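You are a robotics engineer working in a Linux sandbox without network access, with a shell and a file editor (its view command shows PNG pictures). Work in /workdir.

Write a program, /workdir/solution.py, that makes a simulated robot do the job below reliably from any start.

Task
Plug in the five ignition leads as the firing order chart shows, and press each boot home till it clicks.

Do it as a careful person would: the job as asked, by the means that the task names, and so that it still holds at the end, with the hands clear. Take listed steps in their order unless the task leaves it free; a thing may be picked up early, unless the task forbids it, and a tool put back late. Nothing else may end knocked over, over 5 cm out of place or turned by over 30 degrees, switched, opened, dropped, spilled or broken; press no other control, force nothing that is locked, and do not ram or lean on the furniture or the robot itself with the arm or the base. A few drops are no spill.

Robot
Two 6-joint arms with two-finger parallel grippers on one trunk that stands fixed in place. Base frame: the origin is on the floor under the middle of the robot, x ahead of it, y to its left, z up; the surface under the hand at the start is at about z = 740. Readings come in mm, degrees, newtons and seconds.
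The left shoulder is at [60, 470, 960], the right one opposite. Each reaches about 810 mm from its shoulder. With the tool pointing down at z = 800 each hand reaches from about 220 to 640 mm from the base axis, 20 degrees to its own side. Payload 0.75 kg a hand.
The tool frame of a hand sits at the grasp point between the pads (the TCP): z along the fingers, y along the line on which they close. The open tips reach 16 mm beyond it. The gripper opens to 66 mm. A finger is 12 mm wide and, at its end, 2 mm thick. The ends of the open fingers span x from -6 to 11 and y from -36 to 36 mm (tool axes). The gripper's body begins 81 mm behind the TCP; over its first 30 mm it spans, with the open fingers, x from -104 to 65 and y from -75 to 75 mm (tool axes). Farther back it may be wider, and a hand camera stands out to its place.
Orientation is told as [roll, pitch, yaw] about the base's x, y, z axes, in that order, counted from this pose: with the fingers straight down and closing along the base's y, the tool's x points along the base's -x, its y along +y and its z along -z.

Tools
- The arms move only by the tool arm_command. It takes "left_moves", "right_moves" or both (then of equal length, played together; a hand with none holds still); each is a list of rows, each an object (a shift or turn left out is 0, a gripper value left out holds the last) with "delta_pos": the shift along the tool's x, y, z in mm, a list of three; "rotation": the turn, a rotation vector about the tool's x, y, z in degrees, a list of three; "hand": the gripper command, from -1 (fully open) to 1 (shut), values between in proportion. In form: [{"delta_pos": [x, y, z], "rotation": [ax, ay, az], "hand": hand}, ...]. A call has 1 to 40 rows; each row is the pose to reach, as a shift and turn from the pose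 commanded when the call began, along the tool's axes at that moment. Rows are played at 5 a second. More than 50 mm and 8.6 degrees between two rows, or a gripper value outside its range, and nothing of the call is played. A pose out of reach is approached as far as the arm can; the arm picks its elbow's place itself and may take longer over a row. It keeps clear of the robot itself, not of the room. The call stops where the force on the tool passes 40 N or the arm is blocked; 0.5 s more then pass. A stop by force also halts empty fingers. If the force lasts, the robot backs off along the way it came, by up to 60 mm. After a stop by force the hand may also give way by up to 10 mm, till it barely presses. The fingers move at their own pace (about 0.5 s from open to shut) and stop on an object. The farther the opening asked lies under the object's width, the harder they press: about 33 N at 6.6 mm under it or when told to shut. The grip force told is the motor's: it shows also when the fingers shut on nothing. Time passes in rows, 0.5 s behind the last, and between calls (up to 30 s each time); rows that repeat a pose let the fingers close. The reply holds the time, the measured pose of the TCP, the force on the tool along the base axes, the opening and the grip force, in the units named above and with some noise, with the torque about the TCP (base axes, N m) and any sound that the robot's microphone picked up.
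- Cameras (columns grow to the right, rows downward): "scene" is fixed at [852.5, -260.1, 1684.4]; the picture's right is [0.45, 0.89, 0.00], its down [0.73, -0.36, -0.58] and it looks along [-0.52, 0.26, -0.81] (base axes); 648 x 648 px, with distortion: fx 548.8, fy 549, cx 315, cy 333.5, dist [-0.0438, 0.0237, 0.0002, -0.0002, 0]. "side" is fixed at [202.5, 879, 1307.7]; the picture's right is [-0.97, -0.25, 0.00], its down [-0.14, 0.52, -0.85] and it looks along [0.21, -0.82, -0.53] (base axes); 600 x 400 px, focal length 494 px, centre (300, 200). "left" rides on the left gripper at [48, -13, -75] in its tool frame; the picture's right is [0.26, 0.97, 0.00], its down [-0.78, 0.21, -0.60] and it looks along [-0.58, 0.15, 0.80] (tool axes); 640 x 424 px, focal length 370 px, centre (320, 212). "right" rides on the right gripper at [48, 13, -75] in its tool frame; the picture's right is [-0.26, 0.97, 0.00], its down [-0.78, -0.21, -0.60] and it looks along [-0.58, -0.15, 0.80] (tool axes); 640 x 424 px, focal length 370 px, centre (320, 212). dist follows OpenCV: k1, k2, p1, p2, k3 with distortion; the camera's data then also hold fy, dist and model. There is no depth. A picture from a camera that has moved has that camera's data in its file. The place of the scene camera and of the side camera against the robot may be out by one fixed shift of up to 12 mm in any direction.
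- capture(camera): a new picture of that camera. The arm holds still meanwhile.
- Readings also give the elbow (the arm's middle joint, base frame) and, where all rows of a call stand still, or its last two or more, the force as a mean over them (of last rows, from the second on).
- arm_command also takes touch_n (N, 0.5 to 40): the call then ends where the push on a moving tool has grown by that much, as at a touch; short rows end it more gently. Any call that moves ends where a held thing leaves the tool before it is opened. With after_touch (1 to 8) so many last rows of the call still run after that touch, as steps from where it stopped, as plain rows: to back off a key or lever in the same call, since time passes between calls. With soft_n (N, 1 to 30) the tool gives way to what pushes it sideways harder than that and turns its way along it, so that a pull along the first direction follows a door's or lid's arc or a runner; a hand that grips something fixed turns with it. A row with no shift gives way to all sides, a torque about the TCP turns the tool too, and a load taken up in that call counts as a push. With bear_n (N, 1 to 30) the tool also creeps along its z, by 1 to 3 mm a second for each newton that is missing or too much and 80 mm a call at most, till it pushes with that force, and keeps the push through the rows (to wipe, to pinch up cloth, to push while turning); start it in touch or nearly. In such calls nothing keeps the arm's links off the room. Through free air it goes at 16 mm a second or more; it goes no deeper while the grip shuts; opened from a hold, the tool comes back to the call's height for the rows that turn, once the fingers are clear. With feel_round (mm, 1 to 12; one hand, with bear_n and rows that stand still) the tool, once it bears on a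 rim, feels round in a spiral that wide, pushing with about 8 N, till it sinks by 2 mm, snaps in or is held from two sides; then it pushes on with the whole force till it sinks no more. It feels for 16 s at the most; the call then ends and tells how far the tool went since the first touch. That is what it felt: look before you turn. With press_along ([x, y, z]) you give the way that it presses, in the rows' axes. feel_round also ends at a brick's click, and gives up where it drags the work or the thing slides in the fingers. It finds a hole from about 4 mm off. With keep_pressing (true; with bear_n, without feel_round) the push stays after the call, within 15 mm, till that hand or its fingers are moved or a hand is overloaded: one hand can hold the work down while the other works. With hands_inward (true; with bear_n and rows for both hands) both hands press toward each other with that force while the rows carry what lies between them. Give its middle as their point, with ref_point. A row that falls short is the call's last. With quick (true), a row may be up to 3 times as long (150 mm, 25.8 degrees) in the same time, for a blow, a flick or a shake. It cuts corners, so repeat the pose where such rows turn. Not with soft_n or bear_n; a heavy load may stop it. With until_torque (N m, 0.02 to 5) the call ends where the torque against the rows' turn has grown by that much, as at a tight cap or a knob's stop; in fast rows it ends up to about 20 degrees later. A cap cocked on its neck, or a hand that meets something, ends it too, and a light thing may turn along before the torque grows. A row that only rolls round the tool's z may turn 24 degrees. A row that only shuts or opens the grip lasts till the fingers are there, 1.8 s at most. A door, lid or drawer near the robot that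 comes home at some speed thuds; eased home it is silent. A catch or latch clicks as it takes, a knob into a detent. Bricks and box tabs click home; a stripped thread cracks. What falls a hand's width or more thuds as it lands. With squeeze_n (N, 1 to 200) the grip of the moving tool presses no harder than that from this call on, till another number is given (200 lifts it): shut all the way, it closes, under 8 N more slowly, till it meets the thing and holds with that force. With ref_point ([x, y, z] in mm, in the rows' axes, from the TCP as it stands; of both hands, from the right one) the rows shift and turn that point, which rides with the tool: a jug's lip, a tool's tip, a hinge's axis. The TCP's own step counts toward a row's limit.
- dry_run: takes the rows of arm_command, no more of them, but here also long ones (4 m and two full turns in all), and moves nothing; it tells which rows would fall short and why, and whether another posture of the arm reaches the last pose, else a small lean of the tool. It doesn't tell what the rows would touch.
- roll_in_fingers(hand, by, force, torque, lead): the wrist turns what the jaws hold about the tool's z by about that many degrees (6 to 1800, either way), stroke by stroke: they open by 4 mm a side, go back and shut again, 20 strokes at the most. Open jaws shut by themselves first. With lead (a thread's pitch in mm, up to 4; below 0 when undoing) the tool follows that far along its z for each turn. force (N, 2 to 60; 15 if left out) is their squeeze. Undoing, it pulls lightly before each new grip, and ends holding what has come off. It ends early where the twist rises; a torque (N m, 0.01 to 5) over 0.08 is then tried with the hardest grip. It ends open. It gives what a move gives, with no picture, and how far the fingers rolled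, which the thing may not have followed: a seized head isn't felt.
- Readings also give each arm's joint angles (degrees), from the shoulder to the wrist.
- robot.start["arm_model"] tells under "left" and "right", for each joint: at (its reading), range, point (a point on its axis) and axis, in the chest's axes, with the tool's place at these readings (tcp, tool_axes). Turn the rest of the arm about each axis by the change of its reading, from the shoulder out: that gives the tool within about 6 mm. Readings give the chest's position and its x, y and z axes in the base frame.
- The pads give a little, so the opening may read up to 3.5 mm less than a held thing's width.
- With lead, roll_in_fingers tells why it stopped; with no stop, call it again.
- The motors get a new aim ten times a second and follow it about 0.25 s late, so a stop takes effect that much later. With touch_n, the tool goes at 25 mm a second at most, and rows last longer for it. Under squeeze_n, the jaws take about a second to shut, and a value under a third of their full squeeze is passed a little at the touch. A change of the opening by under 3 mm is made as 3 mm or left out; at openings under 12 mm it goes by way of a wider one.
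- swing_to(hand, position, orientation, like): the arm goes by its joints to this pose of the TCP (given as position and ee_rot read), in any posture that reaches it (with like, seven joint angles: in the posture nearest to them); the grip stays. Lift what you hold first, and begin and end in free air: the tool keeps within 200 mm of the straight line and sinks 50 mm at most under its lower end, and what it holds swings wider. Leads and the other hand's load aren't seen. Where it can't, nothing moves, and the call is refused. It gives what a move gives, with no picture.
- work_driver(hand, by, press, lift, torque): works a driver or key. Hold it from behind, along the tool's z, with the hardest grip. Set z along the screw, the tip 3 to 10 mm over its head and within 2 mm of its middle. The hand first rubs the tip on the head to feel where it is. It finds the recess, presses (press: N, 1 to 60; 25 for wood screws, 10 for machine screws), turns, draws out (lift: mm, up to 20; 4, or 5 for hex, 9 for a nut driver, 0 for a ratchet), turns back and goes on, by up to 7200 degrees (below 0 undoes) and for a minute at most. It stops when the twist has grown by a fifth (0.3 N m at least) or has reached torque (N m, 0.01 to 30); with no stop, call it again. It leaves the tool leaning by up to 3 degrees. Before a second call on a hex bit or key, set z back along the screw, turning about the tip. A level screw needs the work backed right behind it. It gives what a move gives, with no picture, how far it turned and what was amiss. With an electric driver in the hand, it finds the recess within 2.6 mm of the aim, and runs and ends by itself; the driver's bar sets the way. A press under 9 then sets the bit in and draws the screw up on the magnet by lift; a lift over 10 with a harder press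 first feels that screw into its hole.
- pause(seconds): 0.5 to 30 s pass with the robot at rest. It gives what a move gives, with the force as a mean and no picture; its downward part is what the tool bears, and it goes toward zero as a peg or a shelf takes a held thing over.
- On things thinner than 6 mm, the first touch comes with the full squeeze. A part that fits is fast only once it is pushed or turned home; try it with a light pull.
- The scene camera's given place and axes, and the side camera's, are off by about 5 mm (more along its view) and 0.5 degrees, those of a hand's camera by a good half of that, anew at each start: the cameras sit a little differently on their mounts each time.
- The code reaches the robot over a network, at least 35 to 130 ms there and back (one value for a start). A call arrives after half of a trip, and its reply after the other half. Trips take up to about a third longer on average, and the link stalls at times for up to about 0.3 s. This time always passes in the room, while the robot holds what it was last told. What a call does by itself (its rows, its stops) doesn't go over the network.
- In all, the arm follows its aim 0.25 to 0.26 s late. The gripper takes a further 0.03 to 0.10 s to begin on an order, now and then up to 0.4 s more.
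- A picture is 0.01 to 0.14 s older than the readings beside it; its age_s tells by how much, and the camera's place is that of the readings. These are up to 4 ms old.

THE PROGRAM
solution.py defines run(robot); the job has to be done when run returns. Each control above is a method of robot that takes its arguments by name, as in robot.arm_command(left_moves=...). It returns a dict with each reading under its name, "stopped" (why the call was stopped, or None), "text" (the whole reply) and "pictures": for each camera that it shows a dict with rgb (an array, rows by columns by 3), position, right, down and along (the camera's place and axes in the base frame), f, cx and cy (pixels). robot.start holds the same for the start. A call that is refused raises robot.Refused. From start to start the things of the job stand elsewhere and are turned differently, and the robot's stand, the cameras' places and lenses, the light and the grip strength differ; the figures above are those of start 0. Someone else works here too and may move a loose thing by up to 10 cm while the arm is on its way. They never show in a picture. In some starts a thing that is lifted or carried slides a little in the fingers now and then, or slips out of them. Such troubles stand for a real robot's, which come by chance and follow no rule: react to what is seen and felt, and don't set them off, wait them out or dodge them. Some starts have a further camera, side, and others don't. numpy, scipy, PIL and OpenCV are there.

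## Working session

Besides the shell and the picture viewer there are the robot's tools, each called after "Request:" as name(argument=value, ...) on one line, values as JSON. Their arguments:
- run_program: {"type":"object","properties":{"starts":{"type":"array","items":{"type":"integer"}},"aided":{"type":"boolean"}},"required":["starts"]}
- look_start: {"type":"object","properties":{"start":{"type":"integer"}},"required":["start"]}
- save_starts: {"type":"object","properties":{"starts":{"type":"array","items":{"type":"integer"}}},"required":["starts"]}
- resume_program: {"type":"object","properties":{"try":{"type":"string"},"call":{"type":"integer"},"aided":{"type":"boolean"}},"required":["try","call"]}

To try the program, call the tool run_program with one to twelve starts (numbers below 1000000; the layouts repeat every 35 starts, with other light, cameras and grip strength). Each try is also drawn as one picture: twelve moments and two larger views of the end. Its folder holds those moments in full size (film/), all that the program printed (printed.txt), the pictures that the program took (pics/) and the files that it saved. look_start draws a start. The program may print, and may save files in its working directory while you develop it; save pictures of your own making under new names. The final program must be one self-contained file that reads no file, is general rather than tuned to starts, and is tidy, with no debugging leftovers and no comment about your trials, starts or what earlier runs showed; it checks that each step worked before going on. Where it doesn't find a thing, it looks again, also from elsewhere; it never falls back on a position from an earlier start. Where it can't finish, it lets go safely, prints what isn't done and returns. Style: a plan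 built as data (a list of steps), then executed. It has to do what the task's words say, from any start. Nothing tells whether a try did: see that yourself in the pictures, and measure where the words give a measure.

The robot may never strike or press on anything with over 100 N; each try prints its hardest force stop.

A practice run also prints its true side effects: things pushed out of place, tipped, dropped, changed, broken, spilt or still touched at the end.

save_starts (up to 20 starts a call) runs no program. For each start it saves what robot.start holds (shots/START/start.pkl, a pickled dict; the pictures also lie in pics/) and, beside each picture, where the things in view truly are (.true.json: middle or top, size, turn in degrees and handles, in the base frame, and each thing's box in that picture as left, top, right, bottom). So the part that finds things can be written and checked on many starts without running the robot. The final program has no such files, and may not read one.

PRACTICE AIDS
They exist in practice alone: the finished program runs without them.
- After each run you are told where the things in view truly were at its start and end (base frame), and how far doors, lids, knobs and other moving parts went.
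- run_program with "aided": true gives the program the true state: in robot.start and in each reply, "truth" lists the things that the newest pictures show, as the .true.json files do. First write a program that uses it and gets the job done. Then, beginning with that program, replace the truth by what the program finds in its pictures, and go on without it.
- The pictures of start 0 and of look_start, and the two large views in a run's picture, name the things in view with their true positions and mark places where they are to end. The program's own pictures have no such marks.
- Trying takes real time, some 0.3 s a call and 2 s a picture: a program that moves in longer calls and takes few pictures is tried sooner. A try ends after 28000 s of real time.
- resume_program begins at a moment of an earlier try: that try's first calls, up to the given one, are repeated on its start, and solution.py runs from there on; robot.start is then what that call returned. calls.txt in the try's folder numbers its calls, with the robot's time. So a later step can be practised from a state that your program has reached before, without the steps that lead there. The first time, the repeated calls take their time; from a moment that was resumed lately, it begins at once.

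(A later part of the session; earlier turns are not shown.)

```bash
cd /workdir; cat src/c_view.py
```

```text
# ------------------------------------------------------------------ pictures

def given_pose(picture):
    return pose(squared_up(np.c_[picture["right"], picture["down"], picture["along"]]), picture["position"])


class View:
    """A picture, with its camera's pose in the engine's frame."""

    def __init__(self, picture, camera, tan=None):
        self.pose, self.tan = camera, tan
        self.rgb = np.ascontiguousarray(picture["rgb"])
        self.focal = np.array([picture["f"], picture.get("fy", picture["f"])])
        self.centre = np.array([picture["cx"], picture["cy"]]) - 0.5
        self.distortion = np.array(picture.get("dist", np.zeros(5)), float)
        self.covered = np.zeros(self.rgb.shape[:2], np.uint8)
        soft = cv2.GaussianBlur(self.rgb.astype(np.float32), (0, 0), 0.7)
        # brightness, redness, yellowness
        self.tones = np.dstack([soft.sum(2) + 60, 4 * (soft[..., 0] - soft[..., 1]), 4 * (soft[..., 1] - soft[..., 2])])

    @property
    def eye(self):
        return self.pose[:3, 3]

    @cached_property
    def hues(self):
        """Red over green, green over blue and brightness, as logarithms."""
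        logs = np.log(cv2.GaussianBlur(self.rgb.astype(np.float32), (0, 0), 0.6) + 8)
        return np.dstack([logs[..., 0] - logs[..., 1], logs[..., 1] - logs[..., 2], logs.mean(2)])

    def table_hues(self):
        """The hues at places where the bare table should show."""
        points = np.mgrid[-140:141:10, -400:301:10, 0:1].reshape(3, -1).T.astype(float)
        points = points[(PLATE.distance(points) > 12) & ~hidden(points, self.eye, ENGINE.solids)]
        pixels = self.project(points)
        return self.sample(pixels, self.hues)[self.shows(pixels)]

    @cached_property
    def colours(self):
        """How red, black and brass each pixel is, judged against the table's tan."""
        red, yellow, light = np.moveaxis(self.hues - self.tan, -1, 0)
        redness = ramp(red, 0.22, 0.45)
        black = np.maximum(ramp(-light, 0.1, 0.35) * ramp(-yellow - red, 0.05, 0.17), ramp(-light, 0.9, 1.3))
        brass = ramp(yellow, 0.08, 0.25)
        return {"red": redness, "brass": brass * (1 - redness), "black": black * (1 - redness) * (1 - brass)}

    def project(self, points, camera=None):
        local = apply(inverse(self.pose if camera is None else camera), points)
        flat = local[..., :2] / np.maximum(local[..., 2:], 1.0)
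        r2 = np.minimum((flat ** 2).sum(-1, keepdims=True), 2.0)
        k1, k2, _, _, k3 = self.distortion
        return flat * (1 + r2 * (k1 + r2 * (k2 + r2 * k3))) * self.focal + self.centre

    def rays(self, pixels):
        bent = flat = (np.asarray(pixels, float) - self.centre) / self.focal
        k1, k2, _, _, k3 = self.distortion
        for _ in range(4):
            r2 = (flat ** 2).sum(-1, keepdims=True)
            flat = bent / (1 + r2 * (k1 + r2 * (k2 + r2 * k3)))
        return unit(np.concatenate([flat, np.ones_like(flat[..., :1])], -1) @ self.pose[:3, :3].T)

    def on_level(self, pixels, z):
        """Where the rays of these pixels meet the level z."""
        rays = self.rays(pixels)
        return self.eye + rays * (z - self.eye[2]) / np.minimum(rays[..., 2:], -1e-3)

    def shows(self, pixels, border=3):
        """Which pixels lie in the picture and are not covered."""
        size = np.array(self.covered.shape[::-1])
        u, v = np.moveaxis(np.clip(np.round(pixels), 0, size - 1).astype(int), -1, 0)
        return ((pixels > border) & (pixels < size - 1 - border)).all(-1) & (self.covered[v, u] == 0)

    def cover(self, points, margin=4):
        """Mark the convex body round these points as standing in the way."""
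        hull = cv2.convexHull(np.clip(self.project(points), -5000, 5000).astype(np.int32))
        cv2.fillConvexPoly(self.covered, hull, 1)
        cv2.polylines(self.covered, [hull], True, 1, 2 * margin)

    def sample(self, pixels, image=None):
        flat = np.asarray(pixels, np.float32).reshape(-1, 2)
        image = self.tones if image is None else image
        padded = np.pad(flat, ((0, -len(flat) % 256), (0, 0))).reshape(-1, 256, 2)
        values = cv2.remap(image, padded, None, cv2.INTER_LINEAR, borderMode=cv2.BORDER_REPLICATE)
        return values.reshape(-1, *image.shape[2:])[:len(flat)].reshape(*np.shape(pixels)[:-1], *image.shape[2:])

    def edge_pixels(self, points, tangents, camera=None):
        """Pixels and normals of model edges; a circle's normals point outward."""
        pixels = self.project(points, camera)
        along = unit(self.project(points + 0.1 * tangents, camera) - pixels)
        return pixels, np.c_[-along[:, 1], along[:, 0]]

    def nearest_edges(self, pixels, normals, reach, strength):
        """Seek along each normal for an edge: its pixel and how much to trust it."""
        steps = np.arange(-reach - 0.5, reach + 0.75, 0.5)
        lines = pixels[:, None] + steps[:, None] * normals[:, None]
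        tones = np.mean([self.sample(lines + k * normals[:, None, ::-1] * [1, -1]) for k in (-1, 0, 1)], axis=0)
        rise, steps = strength(tones[:, 2:] - tones[:, :-2]) / tones[..., :1].mean(1), steps[1:-1]
        peaks = (rise[:, 1:-1] >= rise[:, 2:]) & (rise[:, 1:-1] > rise[:, :-2])
        merit = peaks * np.sqrt(np.maximum(rise[:, 1:-1], 0)) * np.exp(-1.4 * (steps[1:-1] / reach) ** 2)
        best = merit.argmax(1) + 1
        a, b, c = (rise[np.arange(len(rise)), best + k] for k in (-1, 0, 1))
        offset = steps[best] + 0.25 * np.clip((a - c) / np.minimum(a - 2 * b + c, -1e-9), -1, 1)
        return pixels + offset[:, None] * normals, np.clip((b - 0.012) / 0.05, 0, 1) * (merit.max(1) > 0)

    def edge_maps(self, blur):
        """How strongly an edge runs through each pixel, for eight directions of its normal."""
        gx, gy = (cv2.Sobel(self.tones, -1, *order) / 8 / self.tones[..., :1] for order in ((1, 0), (0, 1)))
        across = [np.minimum(norm(gx * np.float32(np.cos(a)) + gy * np.float32(np.sin(a))) / 0.08, 1)
                  for a in np.arange(8) * np.pi / 8]
        return np.array([cv2.GaussianBlur(across[k] - 0.7 * across[k - 4], (0, 0), blur) * (self.covered == 0)
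                         for k in range(8)])


def direction_bins(normals):
    return np.round(np.arctan2(normals[:, 1], normals[:, 0]) * 8 / np.pi).astype(int) % 8


Fit = namedtuple("Fit", "pose information count share")


def fit_engine(view, camera, reaches, stiffness=1.0):
    """The camera pose near the given one at which the engine's edges meet those of the picture."""
    prior, x = np.diag([0.5, 0.5, 0.5, 0.05, 0.05, 0.05]) * stiffness, np.zeros(6)
    for reach in reaches:
        now = camera @ nudge(x)
        points, tangents, dark = ENGINE.outline(now[:3, 3])
        pixels, normals = view.edge_pixels(points, tangents, now)
        seen = view.shows(pixels)
        if seen.sum() < 30:
            return Fit(camera, np.zeros((6, 6)), 0, 0)
        points, normals, dark = points[seen], normals[seen], dark[seen]
        found, trust = view.nearest_edges(pixels[seen], normals, reach,
                                          lambda g: np.where(dark[:, None], g[..., 0], norm(g)))
        for _ in range(3):
            miss, J = slopes(lambda v: ((view.project(points, camera @ nudge(v)) - found) * normals).sum(1), x)
            weight = trust / (1 + (miss / max(0.6, reach / 4)) ** 2) ** 2
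            information = J.T @ (weight[:, None] * J)
            x = x - np.linalg.solve(information + prior, J.T @ (weight * miss) + prior @ x)
    return Fit(camera @ nudge(x), information, weight.sum(), weight.mean())


def seek_engine_from_hand(view):
    """Fit the engine in a picture whose camera pose may be out by several degrees."""
    maps, guesses = np.pad(view.edge_maps(2.0), ((0, 0), (70, 70), (70, 70))), []
    for roll in (-9, -6, -3, 0, 3, 6, 9):
        for depth in (-15, 0, 15):
            camera = view.pose @ nudge([0, 0, roll, 0, 0, depth])
            pixels, normals = view.edge_pixels(*ENGINE.outline(camera[:3, 3])[:2], camera)
            seen = view.shows(pixels)
            votes = np.zeros((141, 141), np.float32)
            for (u, v), k in zip(pixels[seen].astype(int), direction_bins(normals[seen])):
                votes += maps[k, v:v + 141, u:u + 141]
            dv, du = np.degrees((np.array(np.unravel_index(votes.argmax(), votes.shape)) - 70) / view.focal / 1.1)
            guesses.append((votes.max(), camera @ nudge([dv, -du, 0, 0, 0, 0])))
    guesses.sort(key=lambda guess: -guess[0])
    return max((fit_engine(view, camera, (10, 7, 5, 3, 2, 2)) for _, camera in guesses[:4]), key=lambda f: f.count)


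def seek_engine_on_table(picture):
    """Search the table in a fixed camera's picture: the engine's pose in the base frame, and the fit."""
    view = View(picture, given_pose(picture))
    maps, best = view.edge_maps(1.2), (-np.inf, None)
    size = np.array(maps.shape[:0:-1])
    places = np.mgrid[250:600:4, -250:300:4, TABLE_Z:TABLE_Z + 1].reshape(3, -1).T
    for yaw in (0, -4, 4, -8, 8):
        middle = pose(turn(Z * yaw), places.mean(0))
        points, tangents, _ = ENGINE.outline(apply(inverse(middle), view.eye))
        points, tangents = points[::3] @ middle[:3, :3].T, tangents[::3] @ middle[:3, :3].T
        bins = direction_bins(view.edge_pixels(points + middle[:3, 3], tangents)[1])
        votes = np.zeros(len(places))
        for point, k in zip(points, bins):
            u, v = np.clip(np.round(view.project(places + point)), 0, size - 1).astype(int).T
            votes += maps[k, v, u] / len(points)
        if votes.max() > best[0]:
            best = votes.max(), pose(middle[:3, :3], places[votes.argmax()])
    fit = fit_engine(view, inverse(best[1]) @ view.pose, (4, 3, 2, 2))
    return view.pose @ inverse(fit.pose), fit


def fit_boot(view, boot, guess, doubt, reach=3.0):
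    """The boot's pose near the guess; doubt tells how far off that may be (turns and shifts, its own axes)."""
    prior, x = np.diag(1 / np.array(doubt, float) ** 2), np.zeros(6)
    widest = np.clip(reach * view.focal[0] / norm(guess[:3, 3] - view.eye), 3, 24)
    for reach in [*np.round(np.geomspace(widest, 2, 3 + int(widest / 5))), 2]:
        now = guess @ nudge(x)
        points, tangents = boot.outline(apply(inverse(now), view.eye))
        pixels, normals = view.edge_pixels(points, tangents, inverse(now) @ view.pose)
        seen = view.shows(pixels)
        if seen.sum() < 10:
            return Fit(guess, prior, 0, 0)
        points, normals = points[seen], normals[seen]
        found, trust = view.nearest_edges(pixels[seen], normals, reach, norm)
        for _ in range(3):
            miss, J = slopes(lambda v: ((view.project(apply(guess @ nudge(v), points)) - found) * normals).sum(1), x)
            weight = trust / (1 + (miss / max(0.8, reach / 3)) ** 2) ** 2 * (2 / reach) ** 2
            information = J.T @ (weight[:, None] * J) + prior
            x = x - np.linalg.solve(information, J.T @ (weight * miss) + prior @ x)
    return Fit(guess @ nudge(x), information, weight.sum(), weight.mean())


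def likeness(view, boot, places, ways):
    """How well the colours bear out boots that lie at these places and point these ways (0 to 1)."""
    sight = unit(places - view.eye)
    across = unit(np.cross(ways, sight))

    def share(colour, offsets, heights, glints=0):
        u, h = np.array(list(product(offsets, heights)), float).T
        pixels = view.project(places[:, None] + u[:, None] * across[:, None] + h[:, None] * ways[:, None])
        values = np.where(view.shows(pixels, 0), view.sample(pixels, view.colours[colour]), 0.3)
        return np.sort(values.reshape(-1, len(offsets), len(heights)), axis=1)[:, glints:].mean((1, 2))

    r, p = boot.radius, boot.pin_radius
    body = (share(boot.colour, r * np.array([-0.7, 0.7]), (-3, -10, -18))
            + share(boot.colour, r * np.array([-0.35, 0, 0.35]), (-3, -10, -18), 1)) / 2
    neck = share(boot.colour, (-1.5, 1.5), (-26, -33, -40), 1)
    pin = share(boot.pin_colour, p * np.array([-0.6, 0, 0.6]), (0.45 * boot.pin, 0.8 * boot.pin), 1)
    spill = (share(boot.colour, (-1.35 * r, 1.35 * r), (-4, -16)) + share(boot.colour, (-8, 8), (-36,))
             + share(boot.pin_colour, (-p - 3, p + 3), (0.75 * boot.pin,))
             + share(boot.pin_colour, (0,), (boot.pin + 5,))) / 4
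    return body ** 1.5 * np.sqrt(neck * pin) * (1 - spill) ** 1.5 * (np.abs((ways * sight).sum(1)) < 0.9)


def blobs(view, colour):
    """The middles of the patches of one colour, each with half its width in pixels."""
    mask = (view.colours[colour] > 0.5) & (view.covered == 0)
    width = cv2.GaussianBlur(ndimage.distance_transform_edt(ndimage.binary_closing(mask)), (0, 0), 1)
    rows, columns = np.nonzero((width > 1.2) & (width == ndimage.maximum_filter(width, 7)))
    return zip(np.c_[columns, rows], width[rows, columns])


def directions(spacing, tilts):
    """Unit vectors round the compass at these angles below the level."""
    return np.array([turn(Z * heading) @ turn(Y * tilt) @ X for tilt in tilts
                     for heading in np.arange(0, 360, spacing / max(np.cos(np.radians(tilt)), 0.01))])


LYING, HANGING = directions(6, [0]), directions(12, [42, 54, 66, 78, 90])
ANY_WAY = directions(12, [-40, -20, 0, 20, 40, 60, 78])
DEPTHS = np.geomspace(80, 700, 45)


class Sighting(namedtuple("Sighting", "boot pose score eye")):
    @property
    def middle(self):
        return apply(self.pose, -10 * Z)


def crossed(sightings):
    """The frame of a boot from several sightings, each of them unsure of its distance and its slant."""
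    sums = np.zeros((2, 3, 4))
    for sighting in sightings:
        ray, way = sighting.middle - sighting.eye, sighting.pose[:3, 2]
        normal = unit(np.cross(ray, way))
        sums[0] += (np.eye(3) - 0.99 * np.outer(ray, ray) / (ray @ ray)) @ np.c_[np.eye(3), sighting.middle] / (ray @ ray)
        sums[1] += (np.outer(normal, normal) + 0.1 * np.eye(3)) @ np.c_[np.eye(3), way] / (ray @ ray)
    middle, way = (np.linalg.solve(rows[:, :3], rows[:, 3]) for rows in sums)
    return boot_pose(middle + 10 * unit(way), way)


def sight_boot(view, boot, guess, doubt, reach=3.0):
    """Fit a boot and score it by its colours and edges (0 to 1)."""
    fit = fit_boot(view, boot, guess, doubt, reach)
    colours = likeness(view, boot, fit.pose[None, :3, 3], fit.pose[None, :3, 2])[0]
    return Sighting(boot, fit.pose, colours * ramp(fit.share, 0.2, 0.8), view.eye)


def spot_boots(view, boot, ways, allowed):
    """The boots that point one of these ways and lie at allowed places, best first."""
    guesses = []
    for colour, radius, height in ((boot.colour, boot.radius, -11), (boot.pin_colour, boot.pin_radius, boot.pin / 2)):
        for pixel, width in blobs(view, colour):
            ray = view.rays(pixel)
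            points = view.on_level(pixel[None], boot.radius) if ways is LYING else view.eye + DEPTHS[:, None] * ray
            size = width * ((points - view.eye) @ view.pose[:3, 2]) / view.focal[0] / radius
            points = points[(size > (0.3 if colour == "brass" else 0.6)) & (size < 1.6) & (norm(points - view.eye) < 750)]
            points = points[allowed(points)] if len(points) else points
            if len(points):
                shifts = (-8, -4, 0, 4, 8) if height > 10 else (-4, 0, 4)
                k, w, h = (index.ravel() for index in np.meshgrid(range(len(points)), range(len(ways)), shifts))
                places = points[k] - ways[w] * (height + h)[:, None]
                scores = likeness(view, boot, places, ways[w])
                # One picture tells little about the slant along the line of sight, so keep a guess for each.
                slants = np.round(3 * ways[w] @ ray)
                for best in ((scores * (slants == slant)).argmax() for slant in set(slants)):
                    if scores[best] > max(0.25, 0.7 * scores.max()):
                        guesses.append(Sighting(boot, boot_pose(places[best], ways[w[best]]), scores[best], view.eye))

    def alike(a, b):
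        return norm(unit(a.middle - view.eye) - unit(b.middle - view.eye)) * norm(a.middle - view.eye) < 12

    tried, found = [], []
    doubt = [4, 15, 1, 3, 3, 3] if ways is LYING else [15, 15, 1, 20, 20, 20]
    for guess in sorted(guesses, key=lambda g: -g.score):
        same = [other for other in tried if alike(guess, other)]
        if len(same) < 6 and all(angle_between(guess.pose[:3, 2], other.pose[:3, 2]) > 10 for other in same):
            tried.append(guess)
    for sighting in sorted((sight_boot(view, boot, guess.pose, doubt) for guess in tried), key=lambda s: -s.score):
        if sighting.score > 0.22 and not any(alike(sighting, other) for other in found):
            found.append(sighting)
    return found
```

```bash
cd /workdir; cat src/d_arm.py src/z_dev.py
```

```text
# ---------------------------------------------------------------------- arms

OPEN = 66.0
NO_PUSH = (np.zeros(3), np.zeros(3))  # a point and a force in the tool's frame
# One finger as seen in the tool's frame, with its pad at y = 0.
FINGER = np.array([(-5, 1, 16), (7.5, 0.7, 16), (7.5, 3, 16), (-5, 3, 16),
                   (-22, 4, -55), (29, 4, -45), (29, 19, -50), (-22, 19, -55)], float)


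def fingers(width):
    return [(FINGER + Y * width / 2) * [1, side, 1] for side in (1, -1)]


def block(low, high, spacing=13):
    """Points on the faces of a box."""
    grid = np.stack(np.meshgrid(*[np.linspace(a, b, int((b - a) / spacing) + 2) for a, b in zip(low, high)],
                                indexing="ij"), -1)
    face = np.ones(grid.shape[:3], bool)
    face[1:-1, 1:-1, 1:-1] = False
    return grid[face]


@lru_cache(None)
def hand_points(width, side):
    """Points on a hand in its tool frame: fingers, rail, camera, bracket and motor."""
    rings = [finger[:4] * (1 - t) + finger[4:] * t for finger in fingers(width) for t in np.linspace(0, 1.35, 13)]
    rail = 42 + max(width, 20) / 2
    return np.concatenate(rings + [(ring + np.roll(ring, 1, 0)) / 2 for ring in rings] + [
        block((-32, -rail, -111), (32, rail, -81)), block((37, -13 * side - 12, -95), (65, -13 * side + 12, -72)),
        block((-101, -22, -120), (-55, 22, -90)), block((-32, -32, -200), (32, 32, -111), 25)])


def hold_for(angle, bite):
    """A boot's frame in the tool's, held at this angle to the fingers and this far in from their corner."""
    along, out = turn(Y * angle) @ Z, turn(Y * angle) @ -X
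    return pose(np.c_[-Y, -out, along], (FINGER[0] @ out - bite) * out + 19.5 * along)


def squared_hold(hold):
    """The same hold, with the boot's frame rolled to lie square to the fingers."""
    up = unit(np.cross(hold[:3, 2], -Y))
    return pose(np.c_[np.cross(up, hold[:3, 2]), up, hold[:3, 2]], hold[:3, 3])


class Linkage:
    """An arm's six joints, as the robot describes them."""

    USED = [0, 1, 3, 4, 5, 6]
    MASSES = np.array([0, 0.8, 0.32, 0.41, 0.12, 0.62])  # kg
    GIVE = np.array([0.4, 0.15, 0.17, 0.65, 0.47, 1.0])  # degrees per N m
    FRICTION = np.array([0.29, 0.1, 0.45, 0.13, 0.13, 0.3])  # degrees

    def __init__(self, model, chest):
        self.at, self.range = np.array(model["at"])[self.USED], np.array(model["range"])[self.USED]
        self.points = apply(chest, np.array(model["point"])[self.USED])
        self.axes = unit(np.array(model["axis"])[self.USED]) @ chest[:3, :3].T
        self.home = chest @ pose(squared_up(np.array(model["tool_axes"]).T), model["tcp"])

    def chain(self, q):
        """The tool's pose and each joint's point and axis."""
        T, points, axes = np.eye(4), np.empty((6, 3)), np.empty((6, 3))
        for k, R in enumerate(turn(self.axes * (q - self.at)[:, None])):
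            points[k], axes[k] = apply(T, self.points[k]), T[:3, :3] @ self.axes[k]
            T = T @ pose(R, self.points[k] - R @ self.points[k])
        return T @ self.home, points, axes

    def tool(self, q):
        return self.chain(q)[0]

    def solve(self, goal, q):
        """The joint angles near q that come nearest to the goal, and whether they reach it."""
        for _ in range(30):
            T, points, axes = self.chain(q)
            miss = np.r_[3 * turn_of(goal[:3, :3] @ T[:3, :3].T), goal[:3, 3] - T[:3, 3]]
            if np.abs(miss).max() < 0.02:
                return q, True
            J = np.vstack([3 * axes.T, np.radians(np.cross(axes, T[:3, 3] - points).T)])
            step = np.linalg.solve(J.T @ J + 0.003 * np.eye(6), J.T @ miss)
            q = q + step / max(1, np.abs(step).max() / 15)
        return q, False

    def ease(self, q):
        """Degrees to spare before a joint limit, the stretched elbow or the straight wrist."""
        return min((q - self.range[:, 0]).min() - 2, (self.range[:, 1] - q).min() - 2, q[2] - 24, q[4] - 9)

    def lead(self, q, way, push):
        """How far the soft joints' commands must lead to bear the arm, move it this way and push so."""
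        T, points, axes = self.chain(q)
        middles = np.array([points[0], 0.3 * points[1] + 0.7 * points[2], *(points[2:5] + points[3:]) / 2,
                            apply(T, [-12, 0, -100])])

        def torques(places, forces):
            return np.einsum("jkd,jd->jk", np.cross(places - points[:, None], forces), axes) / 1000

        weight = np.triu(torques(middles, np.outer(self.MASSES, 9.81 * Z))).sum(1)
        pushing = torques(apply(T, push[0])[None], T[:3, :3] @ push[1])[:, 0]
        friction = self.FRICTION + [0, 0.09 * abs(weight[1] + pushing[1]), 0, 0, 0, 0]
        return self.GIVE * (weight + pushing) + way * friction


class Arm:
    """An arm that learns from its views of the engine where its tool truly is."""

    # How far off the joint readings, the camera's mount and the base may be.
    DOUBT = np.array([1.5, 0.6, 0.8, 3, 2, 3] + [0.25] * 3 + [3] * 3 + [0.15, 0.15, 0.5] + [12] * 3)

    def __init__(self, robot, name, base):
        start = robot.start
        self.robot, self.name, self.side, self.base = robot, name, 1 if name == "left" else -1, base
        self.links = Linkage(start["arm_model"][name], pose(np.array(start["chest axes"]).T, start["chest position"]))
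        self.errors, self.sightings, self.tan = np.zeros(18), [], None
        self.opening, self.boot, self.hold, self.other = OPEN, None, None, None
        self.way_out, self.heard = None, ""
        self.trim = np.zeros((2, 6))
        self.read(start)
        self.command, self.in_step = self.told, False
        self.mount = inverse(self.told) @ given_pose(start["pictures"][name])

    # What the readings tell

    def read(self, reply):
        self.reply = reply
        axes = Rotation.from_euler("xyz", reply[self.name + "_ee_rot"], degrees=True).as_matrix() @ DOWN
        self.told = pose(axes, reply[self.name + "_position"])
        self.q = self.links.solve(self.told, np.array(reply[self.name + "_joint angles"])[Linkage.USED])[0]
        self.width = reply[self.name + "_grip_width"]
        self.force = np.array(reply.get(self.name + "_mean force", reply[self.name + "_force"]))

    def call(self, control, **arguments):
        """Use one of the robot's controls and note whether both hands still hold what they held."""
        try:
            reply = getattr(self.robot, control)(**arguments)
        except self.robot.Refused as refusal:
            self.command, self.in_step = self.command_for(self.q), False
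            raise Trouble(f"the {self.name} arm refused: {refusal}") from None
        self.heard += str(reply.get("heard") or "")
        for arm in (self, self.other):
            arm.read(reply)
        if reply["stopped"] or any("out of reach" in key for key in reply):
            self.command, self.in_step = self.command_for(self.q), False
        for arm in (self, self.other):
            if arm.boot and arm.width < 2:
                arm.boot = None
                raise Trouble(f"the boot slipped out of the {arm.name} hand")
        return reply

    def true_tool(self, q, errors=None):
        errors = self.errors if errors is None else errors
        return nudge(errors[12:]) @ self.base @ self.links.tool(q + errors[:6])

    def true_mount(self, errors=None):
        return self.mount @ nudge((self.errors if errors is None else errors)[6:12])

    @property
    def tool(self):
        return self.true_tool(self.q)

    def joints_for(self, goal, q=None):
        """The joint readings at which the tool truly is at the goal, and whether it gets there."""
        goal = inverse(nudge(self.errors[12:]) @ self.base) @ goal
        q, reached = self.links.solve(goal, (self.q if q is None else q) + self.errors[:6])
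        return q - self.errors[:6], reached

    def follow(self, goals, start=None, q=None, step=40):
        """The joint angles along straight moves through the goals; the last is None if the arm cannot follow."""
        now = self.tool if start is None else start
        for goal in goals:
            for T in between(now, goal, step, step / 4):
                q, reached = self.joints_for(T, q)
                if not reached or self.links.ease(q) < min(0, self.links.ease(self.q) - 1):
                    yield None
                    return
                yield q
            now = goal

    def posture(self, goal):
        """The joint angles at a goal that is come to with the fingers down, or None."""
        shoulder = apply(self.base, self.links.points[1])
        out = (goal[:3, 3] - shoulder) * [1, 1, 0]
        start = pose(leaning(heading_of(out), 0), shoulder + 380 * unit(out))
        q = self.joints_for(start, np.array([-self.side * heading_of(out), 10, 85, 0, 85, 0]))[0]
        for T in between(start, goal, 150, 15):
            q, reached = self.joints_for(T, q)
        return q if reached and self.links.ease(q) > 0 else None

    def points(self, q, width=None):
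        """Points on the hand and the links."""
        T, joints, _ = self.links.chain(q + self.errors[:6])
        ends = joints[[1, 2, 4]]
        spines = [a + np.linspace(0, 1.1, 10)[:, None] * (b - a) for a, b in zip(ends, ends[1:])]
        links = [(spine[:, None] + circle(np.zeros(3), unit(spine[1] - spine[0]), 42, 50)[0]).reshape(-1, 3)
                 for spine in spines]
        hand = apply(T, hand_points(2 * round((self.width if width is None else width) / 2), self.side))
        return apply(nudge(self.errors[12:]) @ self.base, np.concatenate([hand] + links))

    # Looking

    def measure_mount(self):
        """Note where the camera is said to sit on the tool; the arm must be at rest."""
        self.mount = inverse(self.told) @ given_pose(self.robot.capture(camera=self.name)["pictures"][self.name])

    def look(self):
        picture = self.robot.capture(camera=self.name)["pictures"][self.name]
        self.q = self.links.solve(given_pose(picture) @ inverse(self.mount), self.q)[0]
        view = View(picture, self.tool @ self.true_mount(), self.tan)
        for finger in fingers(self.width):
            view.cover(apply(self.tool, finger), 5 if len(self.sightings) > 3 else 14)
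        return view

    def learn(self, fit):
        """Refine the arm's errors by one more sighting of the engine."""
        spread = np.linalg.inv(fit.information / 4 + 1e-4 * np.eye(6)) + np.diag([0.04] * 3 + [0.2] * 3) ** 2
        self.sightings.append((self.q, fit.pose, np.linalg.cholesky(np.linalg.inv(spread)).T))

        def misses(errors):
            mount = self.true_mount(errors)
            return np.concatenate([weight @ gap(camera, self.true_tool(q, errors) @ mount)
                                   for q, camera, weight in self.sightings])

        for _ in range(3):
            miss, J = slopes(misses, self.errors)
            weight = np.repeat(1 / (1 + (miss.reshape(-1, 6) ** 2).sum(1) / 40), 6)
            self.errors = self.errors - np.linalg.solve(J.T @ (weight[:, None] * J) + np.diag(self.DOUBT ** -2),
                                                        J.T @ (weight * miss) + self.errors / self.DOUBT ** 2)

    def aimed(self, axes, target, distance, pixel_rise=14):
        """The tool pose with these axes whose camera sees the target clear of the fingers."""
        mount = self.true_mount()
        way = axes @ mount[:3, :3] @ turn(X * pixel_rise) @ Z
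        return pose(axes, np.asarray(target) - way * distance - axes @ mount[:3, 3])

    # Moving

    def play(self, commands, **options):
        """Play poses given in the robot's own terms."""
        commands = [T for A, B in zip([self.command] + commands, commands) for T in between(A, B, 49, 8.4)]
        for first in range(0, len(commands), 40):
            batch = commands[first:first + 40]
            rows, self.command = self.rows(batch), batch[-1]
            reply = self.call("arm_command", **{self.name + "_moves": rows}, **options)
            if self.command is not batch[-1]:
                raise Trouble(f"the {self.name} arm was stopped: {reply['stopped'] or 'out of reach'}")

    def may_reach(self, *goals):
        """Whether the robot itself finds nothing against these poses."""
        commands = [self.command_for(self.posture(goal)) for goal in goals]
        reply = self.robot.dry_run(**{self.name + "_moves": self.rows(commands)})
        return not any("short" in key for key in reply)

    def rows(self, commands):
        return [{"rotation": step[:3].tolist(), "delta_pos": step[3:].tolist(), "hand": 1 - 2 * self.opening / OPEN}
                for step in (gap(self.command, T) for T in commands)]

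    def command_for(self, q, way=0, push=NO_PUSH):
        """What to command so that the joints, moving this way (-1 to 1 each), come to q."""
        trim = self.trim[0] * (1 - way) / 2 + self.trim[1] * (1 + way) / 2
        return self.links.tool(q + self.links.lead(q, way, push) + trim)

    def move(self, *goals, step=33.0, **options):
        """Move the tool along straight lines through the goals and let it stand there."""
        path, now = [self.q], self.tool
        for goal in goals:
            for T in between(now, goal, step, step / 5.5):
                path.append(self.joints_for(T, path[-1])[0])
            now = goal
        if len(path) > 3:
            path[-1:] = [path[-1] + share * (path[-2] - path[-1]) for share in (0.4, 0.1, 0)]
        ways = np.clip(np.diff(path, axis=0) / 0.04, -1, 1)
        self.way, self.aim = ways[-1], path[-1]
        commands = [self.command_for(q, way) for q, way in zip(path[1:], ways)]
        self.play(commands + [commands[-1]] * 2 + [self.command_for(path[-1])], **options)

    def settle(self, goal, within=0.6, point=(0, 0, 0)):
        """Move to the goal and correct what friction leaves, until this point of the tool is there."""
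        for _ in range(6):
            self.move(goal)
            if norm(apply(self.tool, point) - apply(goal, point)) < within:
                break
            miss = np.clip(self.aim - self.q, -0.4, 0.4)
            self.trim = np.clip(self.trim + 0.8 * miss * [self.way < -0.5, self.way > 0.5], -0.5, 0.5)

    def push(self, goal, point, force):
        """Command a pose close by, and this force at a point of the tool."""
        q = self.joints_for(goal)[0]
        way = np.clip((self.joints_for(shifted(goal, 10 * unit(force)))[0] - q) / 0.3, -1, 1)
        self.play([self.command_for(q, way, (point, goal[:3, :3].T @ force))] * 3)

    def swing(self, q):
        """Go by the joints; afterwards the commanded pose is known exactly."""
        self.command, self.in_step = self.command_for(q), True
        angles = Rotation.from_matrix(self.command[:3, :3] @ DOWN).as_euler("xyz", degrees=True)
        self.call("swing_to", hand=self.name, position=self.command[:3, 3].tolist(), orientation=angles.tolist(),
                  like=np.insert(q, 2, 0).tolist())

    def grip(self, opening):
        self.opening, self.boot = opening, None
        self.play([self.command] * 5)

    def rest(self, seconds=0.5):
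        self.call("pause", seconds=seconds)


def note(*words):
    print(*words)
```

```bash
cd /workdir; cat src/e_room.py
```

```text
# --------------------------------------------------------------- finding ways

Lead = namedtuple("Lead", "name boots sockets length")
# A short boot goes in first, since it is the easier one to draw out again.
LEADS = [Lead(f"red lead {n}", (SHORT, LONG), (f"tower {n}", f"well {n}"), 430) for n in WELLS]
LEADS.append(Lead("black lead", (BLACK, BLACK), ("coil", "centre tower"), 275))

# One end of a lead: the hand that plugs it in, with what heading and at what angle to the fingers.
End = namedtuple("End", "boot socket arm heading angle")
RELEASE = 28  # the opening with which a hand leaves a plugged boot
BITE = 7.5  # how far in from the fingers' corner a boot's axis lies
ANGLES = {LONG.pin: (49, 52), SHORT.pin: (55, 60)}  # between the fingers and a boot, by the length of its pin


def cable_of(lead):
    return cable_between(*zip(lead.boots, (standing(SOCKETS[socket]) for socket in lead.sockets)), lead.length)


def least_distance(solids, points):
    return min((solid.distance(points).min(initial=np.inf) for solid in solids), default=np.inf)


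def furniture_distance(points, floor=0.0):
    """How near the points come to the engine, the table and the chart that leans back behind the engine."""
    behind = points[np.abs(points[:, 1] + 80) < 330]
    chart = 0.9 * (155 + 0.5 * behind[:, 2] - behind[:, 0]).min(initial=np.inf) if len(behind) else np.inf
    return min(ENGINE.distance(points).min(), points[:, 2].min() - floor, chart)


def socket_poses(end, hold):
    """The tool's poses short of the socket, over it and with the boot home."""
    home = standing(SOCKETS[end.socket], end.heading) @ inverse(hold)
    back = turn(Z * end.heading) @ -X
    return (shifted(home, Z * (end.boot.pin + 40) + 40 * back), shifted(home, Z * (end.boot.pin + 12)), home,
            shifted(home, Z * 25 + 45 * back))


class Way:
    """One way for a hand to plug in an end, rated by how much it has to spare (1 is plenty, 0 nothing)."""

    def __init__(self, end, hold):
        self.end, self.spare, self.rooms = end, -1, {}
        arm, poses = end.arm, socket_poses(end, hold)
        q = arm.posture(poses[0])
        path = [q] if q is None else [q, *arm.follow(poses[1:], poses[0], q)]
        if path[-1] is None:
            return
        hands = np.concatenate([arm.points(q, RELEASE) for q in path])
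        pins = np.linspace(*(apply(T @ hold, end.boot.tip) for T in poses[:2]), 5)
        points, self.hands = np.r_[hands[norm(hands - SOCKETS[end.socket]) > 26], pins], hands[::7]
        self.points = points[(norm(points[:, :2] - [50, -60]) < 240) & (points[:, 2] < 340)]
        self.parts = min(arm.links.ease(q) for q in path), furniture_distance(points)
        self.spare = min(min(arm.links.ease(q) for q in path) / 14, (furniture_distance(points) - 2) / 9, 1)

    def rating(self, leads):
        """The rating once these leads are in."""
        for lead in leads:
            if lead.name not in self.rooms and self.spare > 0:
                solids = [solid for end in zip(lead.boots, lead.sockets) for solid in seated_solids(*end)]
                self.rooms[lead.name] = ((least_distance(solids, self.points) - 2) / 10,
                                         cKDTree(cable_of(lead)).query(self.points)[0].min())
        rooms = [self.rooms[lead.name] for lead in leads if self.spare > 0]
        crowding = sum(0.1 * (1 - ramp(cable, 5, 40)) for _, cable in rooms)
        spare = min([self.spare] + [boots for boots, _ in rooms])
        return spare * (1 - crowding) if spare > 0 else spare


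def headings_for(arm):
    return -arm.side * np.arange(-30, 121, 7.5)


def ranked(ways, leads):
    """The ways that work once these leads are in, best first."""
    return sorted((way for way in ways if way.rating(leads) > 0), key=lambda way: -way.rating(leads))


def arrange(arms, leads, done):
    """The order of the leads and the ways of plugging them in that leave the most to spare."""
    ways = {}
    for lead, k, arm in product(leads, (0, 1), arms):
        boot, socket = lead.boots[k], lead.sockets[k]
        ways[socket, arm] = ranked((Way(End(boot, socket, arm, heading, angle), hold_for(angle, BITE))
                                    for heading in headings_for(arm) for angle in ANGLES[boot.pin]), [])

    @lru_cache(None)
    def apart(a, b):
        return ramp(cKDTree(a.hands).query(b.hands, distance_upper_bound=90)[0].min(), 40, 80)

    @lru_cache(None)
    def best_pair(lead, before):
        leads, best = done + list(before), (np.inf, None)
        for hands in (arms, arms[::-1]):
            for pair in product(*(ranked(ways[choice], leads)[:6] for choice in zip(lead.sockets, hands))):
                cost = sum(1 / way.rating(leads) + 0.002 * abs(way.end.heading + 55 * way.end.arm.side) for way in pair)
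                if cost < best[0] and apart(*pair) > 0 and cost / apart(*pair) < best[0]:
                    best = cost / apart(*pair), [way.end for way in pair]
        return best

    def steps(order):
        return [best_pair(lead, frozenset(order[:k])) for k, lead in enumerate(order)]

    order = min(permutations(leads), key=lambda order: sum(cost for cost, _ in steps(order)))
    return [(lead, ends) for lead, (_, ends) in zip(order, steps(order))]


class Room:
    """What stands in one arm's way just now. A held lead's other end is at the anchor, or else dangles."""

    DANGLING = np.array([(150, 0, 0), (190, 0, -100), (150, 50, -200), (150, -50, -200), (120, 50, -280), (120, -50, -280)])

    def __init__(self, arm, solids, cables, anchor, length):
        self.arm, self.solids, self.anchor, self.length = arm, solids, anchor, length
        self.other = cKDTree(arm.other.points(arm.other.q))
        self.cables = cKDTree(np.concatenate([[(0, 0, -100)], *cables]))

    def margins(self, q):
        """Millimetres to spare to fixed things, to the other arm and in the held cable; and how near cables are."""
        arm, points, slack, crowding = self.arm, self.arm.points(q), np.inf, 0
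        if arm.boot:
            tool = arm.true_tool(q)
            points = np.r_[points, apply(tool @ arm.hold, [arm.boot.tip, arm.boot.tip / 2])]
            if self.anchor is None:
                lead = tool[:3, 3] + self.DANGLING @ turn(Z * (heading_of(tool[:3, 1]) - 90)).T
                lead[:, 2] = np.maximum(lead[:, 2], 60)
                crowding = 1 - ramp(min(furniture_distance(lead), self.cables.query(lead)[0].min()), 10, 50)
            else:
                slack = self.length - 85 - norm(apply(tool @ arm.hold, arm.boot.tail - 30 * Z) - self.anchor)
        fixed = min(furniture_distance(points), least_distance(self.solids, points[points[:, 2] < 220]))
        crowding += 1 - ramp(self.cables.query(points, distance_upper_bound=40)[0].min(), 5, 35)
        return np.array([fixed - 20, self.other.query(points, distance_upper_bound=80)[0].min() - 45, slack]), crowding

    def cost(self, goals, least, limit=np.inf):
        """The cost of moving through the goals; infinite if a margin falls under the least allowed."""
        total, before = 0, self.arm.q
        for q in self.arm.follow(goals):
            if q is None:
                return np.inf
            margins, crowding = self.margins(q)
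            total, before = total + 10 + 0.3 * np.abs(q - before).max() + 40 * crowding, q
            if (margins < least).any() or total > limit:
                return np.inf
        return total

    def route(self, goal, random, tries=120):
        """Poses that lead to the goal through free air, or None."""
        arm, start, q = self.arm, self.arm.tool, self.arm.posture(goal)
        if q is None:
            return None
        at_goal = self.margins(q)[0]
        if (at_goal < [-18, -20, -25]).any():
            return None
        least = np.minimum(np.minimum(self.margins(arm.q)[0], at_goal) - [3, 3, 10], 0)
        best, lowest, found = None, np.inf, 0
        headings = [heading_of(T[:3, 1] @ turn(Z * 90)) for T in (start, goal)]
        for k in range(tries):
            vias = []
            for t in ([], [0.1, 0.9], [0.5])[k and 1 + k % 2]:
                spread = min(k / 30, 1.5)
                place = start[:3, 3] * (1 - t) + goal[:3, 3] * t + random.normal(0, 50 * spread, 3)
                axes = start[:3, :3] @ turn(t * turn_of(start[:3, :3].T @ goal[:3, :3]))
                if k % 4 < 2:
                    axes = leaning(np.interp(t, (0, 1), headings) + random.normal(0, 15 * spread), random.uniform(0, 35))
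                vias.append(pose(axes, place + Z * random.uniform(0, 160)))
            cost = self.cost(vias + [goal], least, lowest)
            if cost < lowest:
                best, lowest, found = vias + [goal], cost, found or k + 1
            if best and (k > found + 25 or lowest < 16 * len(between(start, goal, 40, 10))):
                break
        return best
```

```bash
cd /workdir; sed -n 1,290p src/f_job.py
```

```text
# -------------------------------------------------------------------- the job

# heading (toward the arm's own side), lean, camera distance
BEARING_VIEWS = ((-45, 5, 290), (-100, 5, 250), (-90, 40, 260), (-45, 30, 215), (5, 45, 235), (25, 5, 230),
                 (-30, -25, 220))
# Where the cameras look for loose boots: beside the engine, in front of it and farther out.
BESIDE = {"left": [(-50, 210), (-50, 340), (-50, 460)], "right": [(-50, -330), (-50, -460), (-50, -580)]}
IN_FRONT = {"left": [(-130, 100), (-140, 270), (-130, -30)], "right": [(-130, -200), (-140, -390), (-130, -70)]}
FARTHER = {"left": [(110, 280), (110, 420)], "right": [(110, -400), (110, -540)]}
SEARCH = {colour: {name: first[name] + second[name] + FARTHER[name] for name in FARTHER}
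          for colour, first, second in (("red", BESIDE, IN_FRONT), ("black", IN_FRONT, BESIDE))}
# About where the other boot hangs when this one is held: ahead of, left of and above the hand.
HANG = {LONG: (105, 0, -240), SHORT: (150, 0, -300), BLACK: (120, 0, -200)}
# Views of a hanging boot: heading (toward the other hand), lean, distance, how far off the boot may be.
WIDE_VIEWS = ((80, 40, 320, 150), (105, 40, 320, 150), (55, 40, 320, 150), (80, 25, 420, 200))
NEAR_VIEWS = ((60, 42, 220, 60), (105, 42, 220, 60), (82, 58, 220, 60), (125, 35, 220, 60), (40, 35, 220, 60))


def find_engine(pictures):
    """The base frame's pose in the engine's frame, from the fixed cameras."""
    for name in ("scene", "side"):
        if name in pictures:
            place, fit = seek_engine_on_table(pictures[name])
            if fit.share > 0.3 and fit.count > 150:
                return inverse(pose(turn(Z * heading_of(place[:3, 0])), [*place[:2, 3], TABLE_Z]))
    return None


def free_flanks(view, boot, frame):
    """How far from a lying boot's axis there is nothing but table, on its narrower side."""
    offsets = np.arange(boot.radius + 2, 25)
    points = np.array([[[side * u, 0, h] for side in (1, -1) for h in range(-22, 0, 3)] for u in offsets])
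    pixels = view.project(apply(frame, points))
    taken = (view.sample(pixels, view.colours["red"]) > 0.5) & view.shows(pixels)
    return offsets[np.argmax(np.r_[taken.sum(1)[:-1] > 1, True])]


class Job:
    def __init__(self, robot):
        self.robot, self.random = robot, np.random.default_rng(0)
        self.arms, self.order, self.lead, self.seated, self.ends = [], [], None, {}, {}
        self.empty, self.failed = Counter(), []

    @property
    def done(self):
        return [lead for lead in LEADS if all(socket in self.seated for socket in lead.sockets)]

    # Getting about

    @property
    def solids(self):
        return [solid for socket, end in self.seated.items() for solid in seated_solids(end.boot, socket)]

    def room(self, arm, cables=()):
        anchor, lead = None, self.lead
        if arm.boot and arm.other.boot:
            anchor = apply(arm.other.tool @ arm.other.hold, arm.other.boot.tail - 30 * Z)
        elif arm.boot and set(lead.sockets) & set(self.seated):
            anchor = next(SOCKETS[socket] + 60 * Z for socket in lead.sockets if socket in self.seated)
        return Room(arm, self.solids, [cable_of(lead) for lead in self.done] + list(cables), anchor, lead and lead.length)

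    def try_to_go(self, arm, goals, cables=(), tries=120):
        """Go through free air to the first of the goals that can be reached; gives that goal, or None."""
        room = self.room(arm, cables)
        for goal in goals:
            route = room.route(goal, self.random, tries)
            if route:
                arm.move(*route)
                arm.way_out = None
                if not arm.in_step:
                    arm.swing(arm.aim)
                return goal
        return None

    def go(self, arm, goals, cables=()):
        goal = self.try_to_go(arm, goals, cables)
        if goal is None:
            raise Trouble(f"the {arm.name} arm finds no free way")
        return goal

    @staticmethod
    def parking(arm):
        return pose(DOWN, apply(arm.base, arm.links.points[1]) + [270, -40 * arm.side, 70])

    def park(self, arm):
        if norm(arm.tool[:3, 3] - self.parking(arm)[:3, 3]) > 80:
            self.go(arm, [shifted(self.parking(arm), Z * up) for up in (0, 50)])

    def clear_hands(self):
        """Open each hand that holds no boot, draw it back the way it came and park it."""
        for arm in self.arms:
            if not arm.boot:
                if arm.opening < RELEASE:
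                    arm.grip(RELEASE)
                if arm.way_out is not None:
                    way_out, arm.way_out = arm.way_out, None
                    arm.move(way_out)
                self.park(arm)

    # Getting ready

    def find_bearings(self):
        pictures = self.robot.start["pictures"]
        base = find_engine(pictures)
        if base is None:
            base = find_engine(self.robot.capture(camera="scene")["pictures"])
        if base is None:
            raise Trouble("the engine is not to be seen")
        self.arms = [Arm(self.robot, name, base) for name in ("left", "right")]
        self.arms[0].other, self.arms[1].other = self.arms[::-1]
        for arm in self.arms:
            arm.swing(arm.posture(self.parking(arm)))

    def calibrate(self, side):
        """Look at the engine from several sides to learn an arm's errors."""
        arm, target, hues = self.arms[side], np.array([30, (10, -95)[side], 65]), []
        for heading, lean, distance in BEARING_VIEWS:
            goals = (arm.aimed(leaning(arm.side * heading, lean + more), target, distance) for more in range(0, 45, 5))
            if self.try_to_go(arm, (goal for goal in goals if goal[2, 3] > 150), tries=12) is not None:
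                arm.rest()
                if not arm.sightings:
                    arm.measure_mount()
                view = arm.look()
                fit = fit_engine(view, view.pose, (6, 4, 3, 2)) if len(arm.sightings) > 3 else seek_engine_from_hand(view)
                note("cal", arm.name, heading, lean, gap(view.pose, fit.pose), round(fit.count), round(fit.share, 2))
                if fit.share > 0.33 and fit.count > 70:
                    arm.learn(fit)
                    view.pose = fit.pose
                    hues.append(view.table_hues())
        self.park(arm)
        if len(arm.sightings) < 4:
            raise Trouble(f"the {arm.name} hand's camera does not find the engine")
        arm.tan = np.median(np.concatenate(hues), axis=0)

    def choose_order(self):
        self.order = [(lead, ends) for lead, ends in arrange(self.arms, LEADS, []) if ends]
        note("order", [[(e.arm.name, e.socket, e.heading, e.angle) for e in ends] for _, ends in self.order])

    # Picking a lead up

    def spot(self, view, boot, ways, near=None, within=np.inf):
        """Loose boots in a picture."""
        def allowed(points):
            close = norm(points - near) < within if near is not None else True
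            return close & (points[:, 2] > -15) & ~hidden(points + 2 * Z, view.eye, ENGINE.solids + self.solids)

        return spot_boots(view, boot, ways, allowed)

    def refind(self, view, boot, frame, within):
        """The frame of a boot that was seen lying about here before."""
        place, found = apply(frame, -10 * Z), [sight_boot(view, boot, frame, [6, 10, 1, 8, 8, 8], 5)]
        if found[0].score < 0.7:
            found += self.spot(view, boot, ANY_WAY, place, within)
        best = max(found, key=lambda s: s.score - norm(s.middle - place) / within / 3)
        note("refind", gap(frame, best.pose), [round(float(s.score), 2) for s in found])
        if best.score < 0.3:
            raise Trouble("the boot is no longer where it was")
        return boot_pose(best.pose[:3, 3], best.pose[:3, 2])

    def survey(self, arm, target):
        """Look down on a part of the table; gives None if the arm cannot."""
        out = heading_of(np.subtract(target, apply(arm.base, arm.links.points[1])[:2]))
        goals = (arm.aimed(leaning(out * share, lean), [*target, 5], distance, 10)
                 for distance in (380, 450) for lean in (-10, 0, 10, 25) for share in (0.3, 1))
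        self.park(arm.other)
        arm.opening = OPEN
        return None if self.try_to_go(arm, goals, tries=30) is None else arm.look()

    def grasps(self, end, frame, opening):
        """The hold and tool pose of each way to take a boot that lies on something, likeliest first."""
        arm, floor = end.arm, min(0, apply(frame, -10 * Z)[2] - end.boot.radius)
        room = self.room(arm)
        choices = product((0, 3, 7, 12, 20, 30, 40), (0, 8, -8, 16, -16, 30, -30, 50, -50, 75, -75))
        for more, roll in sorted(choices, key=lambda c: c[0] + 0.5 * abs(c[1])):
            for bite in (BITE, 6.5, 5, 3.5):
                hold = hold_for(end.angle + more, bite)
                tool = frame @ nudge([0, 0, roll, 0, 0, 0]) @ inverse(hold)
                hand = apply(tool, hand_points(2 * round(opening / 2), arm.side))
                far = hand[norm(hand - tool[:3, 3]) > 45]
                if furniture_distance(hand, floor) > 0.8 and min(furniture_distance(far, floor),
                                                                 least_distance(self.solids, hand)) > 6:
                    away = tool[:3, :3] @ hold[:3, 1]
                    above = shifted(tool, 75 * away)
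                    q = arm.posture(above)
                    if q is not None and [*arm.follow([tool], above, q)][-1] is not None \
                            and room.margins(q)[0].min() > -15 and arm.may_reach(above, tool):
                        yield hold, tool, away
                    break

    def merit(self, end, view, sighting):
        """How good a boot is to pick up (0 to 1)."""
        grasp = next(self.grasps(end, sighting.pose, 28), None)
        if grasp is None:
            return 0
        awkward = angle_between(grasp[0][:3, 2], Z) - end.angle + 0.5 * angle_between(grasp[2], Z)
        failures = sum(norm(sighting.middle - place) < 20 for place in self.failed)
        return (ramp(sighting.score, 0, 0.55) * (0.3 + 0.7 * ramp(free_flanks(view, end.boot, sighting.pose), 11, 18))
                * (1 - 0.5 * ramp(awkward, 0, 30)) * 0.4 ** failures)

    def fetch(self, lead, ends):
        """Look over the table until a boot of this kind of lead lies handy, and pick it up."""
        self.lead, colour, best = lead, lead.boots[0].colour, (0, None, None)
        places = [(end, place) for places in zip(*(SEARCH[colour][end.arm.name] for end in ends[::-1]))
                  for end, place in zip(ends[::-1], places)]
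        for k, (end, place) in enumerate(sorted(places, key=lambda choice: self.empty[colour, choice[1]])):
            view = self.survey(end.arm, place)
            found = [] if view is None else self.spot(view, end.boot, LYING)
            rated = [(self.merit(end, view, sighting), end, sighting) for sighting in found]
            note("survey", end.arm.name, place, [(round(m, 2), round(s.score, 2), s.middle) for m, _, s in rated])
            self.empty[colour, place] += not rated
            best = max([best] + rated, key=lambda choice: choice[0])
            if best[0] > 0.9 - 0.12 * k and best[0] > 0.15:
                break
        if best[1] is None:
            raise Trouble(f"no {colour} boot lies within reach")
        self.failed.append(best[2].middle)
        self.pick(best[1], best[2].pose)
        self.failed.pop()

    def pick(self, end, frame):
        """Pick a lead up by this boot."""
        arm, boot, opening = end.arm, end.boot, 34
        self.park(arm.other)
        for height, within in ((75, 60), (28, 20), (0, 0)):
            grasp = next(self.grasps(end, frame, opening), None)
            if grasp is None and opening > 2 * boot.radius + 6:
                opening = 2 * boot.radius + 6
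                grasp = next(self.grasps(end, frame, opening), None)
            if grasp is None:
                raise Trouble("there is no room to take the boot")
            hold, tool, away = grasp
            arm.opening = 34 if height == 75 else opening
            if height == 75 or norm(gap(arm.tool, tool)[:3]) > 20:
                self.go(arm, [shifted(tool, 75 * away)])
            arm.way_out = shifted(tool, 75 * away)
            if height < 75:
                arm.settle(shifted(tool, height * away), 1.5)
            if height:
                view = arm.look()
                frame = self.refind(view, boot, frame, within)
            if height == 75:
                opening = np.clip(2 * free_flanks(view, boot, frame) - 7, 2 * boot.radius + 6, opening)
        note("grasp", angle_between(hold[:3, 2], Z), angle_between(away, Z), opening)
        self.close(end, hold)
        arm.move(arm.way_out)

    def close(self, end, hold):
        arm = end.arm
        arm.grip(0)
        note("width", arm.width)
        if not 2 * end.boot.radius - 4.5 < arm.width < 2 * end.boot.radius + 1.5:
            raise Trouble(f"the {arm.name} hand did not close on the boot alone")
        arm.boot, arm.hold, self.ends[arm] = end.boot, hold, end

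    def measure_hold(self, arm):
        """See how the boot sits in the fingers; gives the picture, or None if the boot is not made out."""
        view, boot, frame = arm.look(), arm.boot, arm.tool @ arm.hold
        guesses = np.array([frame @ nudge([pivot, 0, 0, 0, bite, slide]) for pivot in range(-40, 41, 8)
                            for bite in range(-9, 10, 3) for slide in range(-18, 19, 3)])
        scores = likeness(view, boot, guesses[:, :3, 3], guesses[:, :3, 2])
        fits = [fit_boot(view, boot, guess, [5, 2, 1, 1, 2.5, 4]) for guess in [frame, *guesses[np.argsort(-scores)[:5]]]]
        best = fit_boot(view, boot, max(fits, key=lambda fit: fit.count).pose, [5, 2, 1, 1, 2.5, 4], 1)
        note("hold", arm.name, gap(frame, best.pose), round(best.share, 2), [round(f.count) for f in fits], arm.width)
        if best.share < 0.4 or arm.width < 2 * boot.radius - 5.5:
            return None
        arm.hold = squared_hold(inverse(arm.tool) @ best.pose)
        return view

    def let_go(self, arm):
        """Lay the held boot down in front of the engine, if the cable allows, and open the hand."""
        place = self.meeting(arm) * [1, 1, 0]
        self.try_to_go(arm, (pose(leaning(-arm.side * 50, 15), place + [0, arm.side * out, up])
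                             for up in (70, 120, 180) for out in (60, 0, -60)), tries=30)
        arm.grip(OPEN - 16)
        arm.way_out = arm.tool @ nudge([0, 0, 0, 0, 0, -50])
        self.clear_hands()

    # Taking the other end

    @staticmethod
    def meeting(holder):
        """Where the second hand takes a boot that hangs from this one."""
        return np.array([-120, holder.base[1, 3] + 80 * holder.side, 135])

    def present(self, arm):
        """Hold the lead up so that its other boot hangs at the meeting place."""
        lifted = (pose(leaning(heading_of(arm.tool[:3, 1]) - 90, lean), [*arm.tool[:2, 3], 380]) for lean in (15, 30, 45))
        if arm.tool[2, 3] < 300:
            self.try_to_go(arm, lifted)
        self.go(arm, (pose(leaning(heading, lean), self.meeting(arm) - turn(Z * heading) @ HANG[arm.boot])
```

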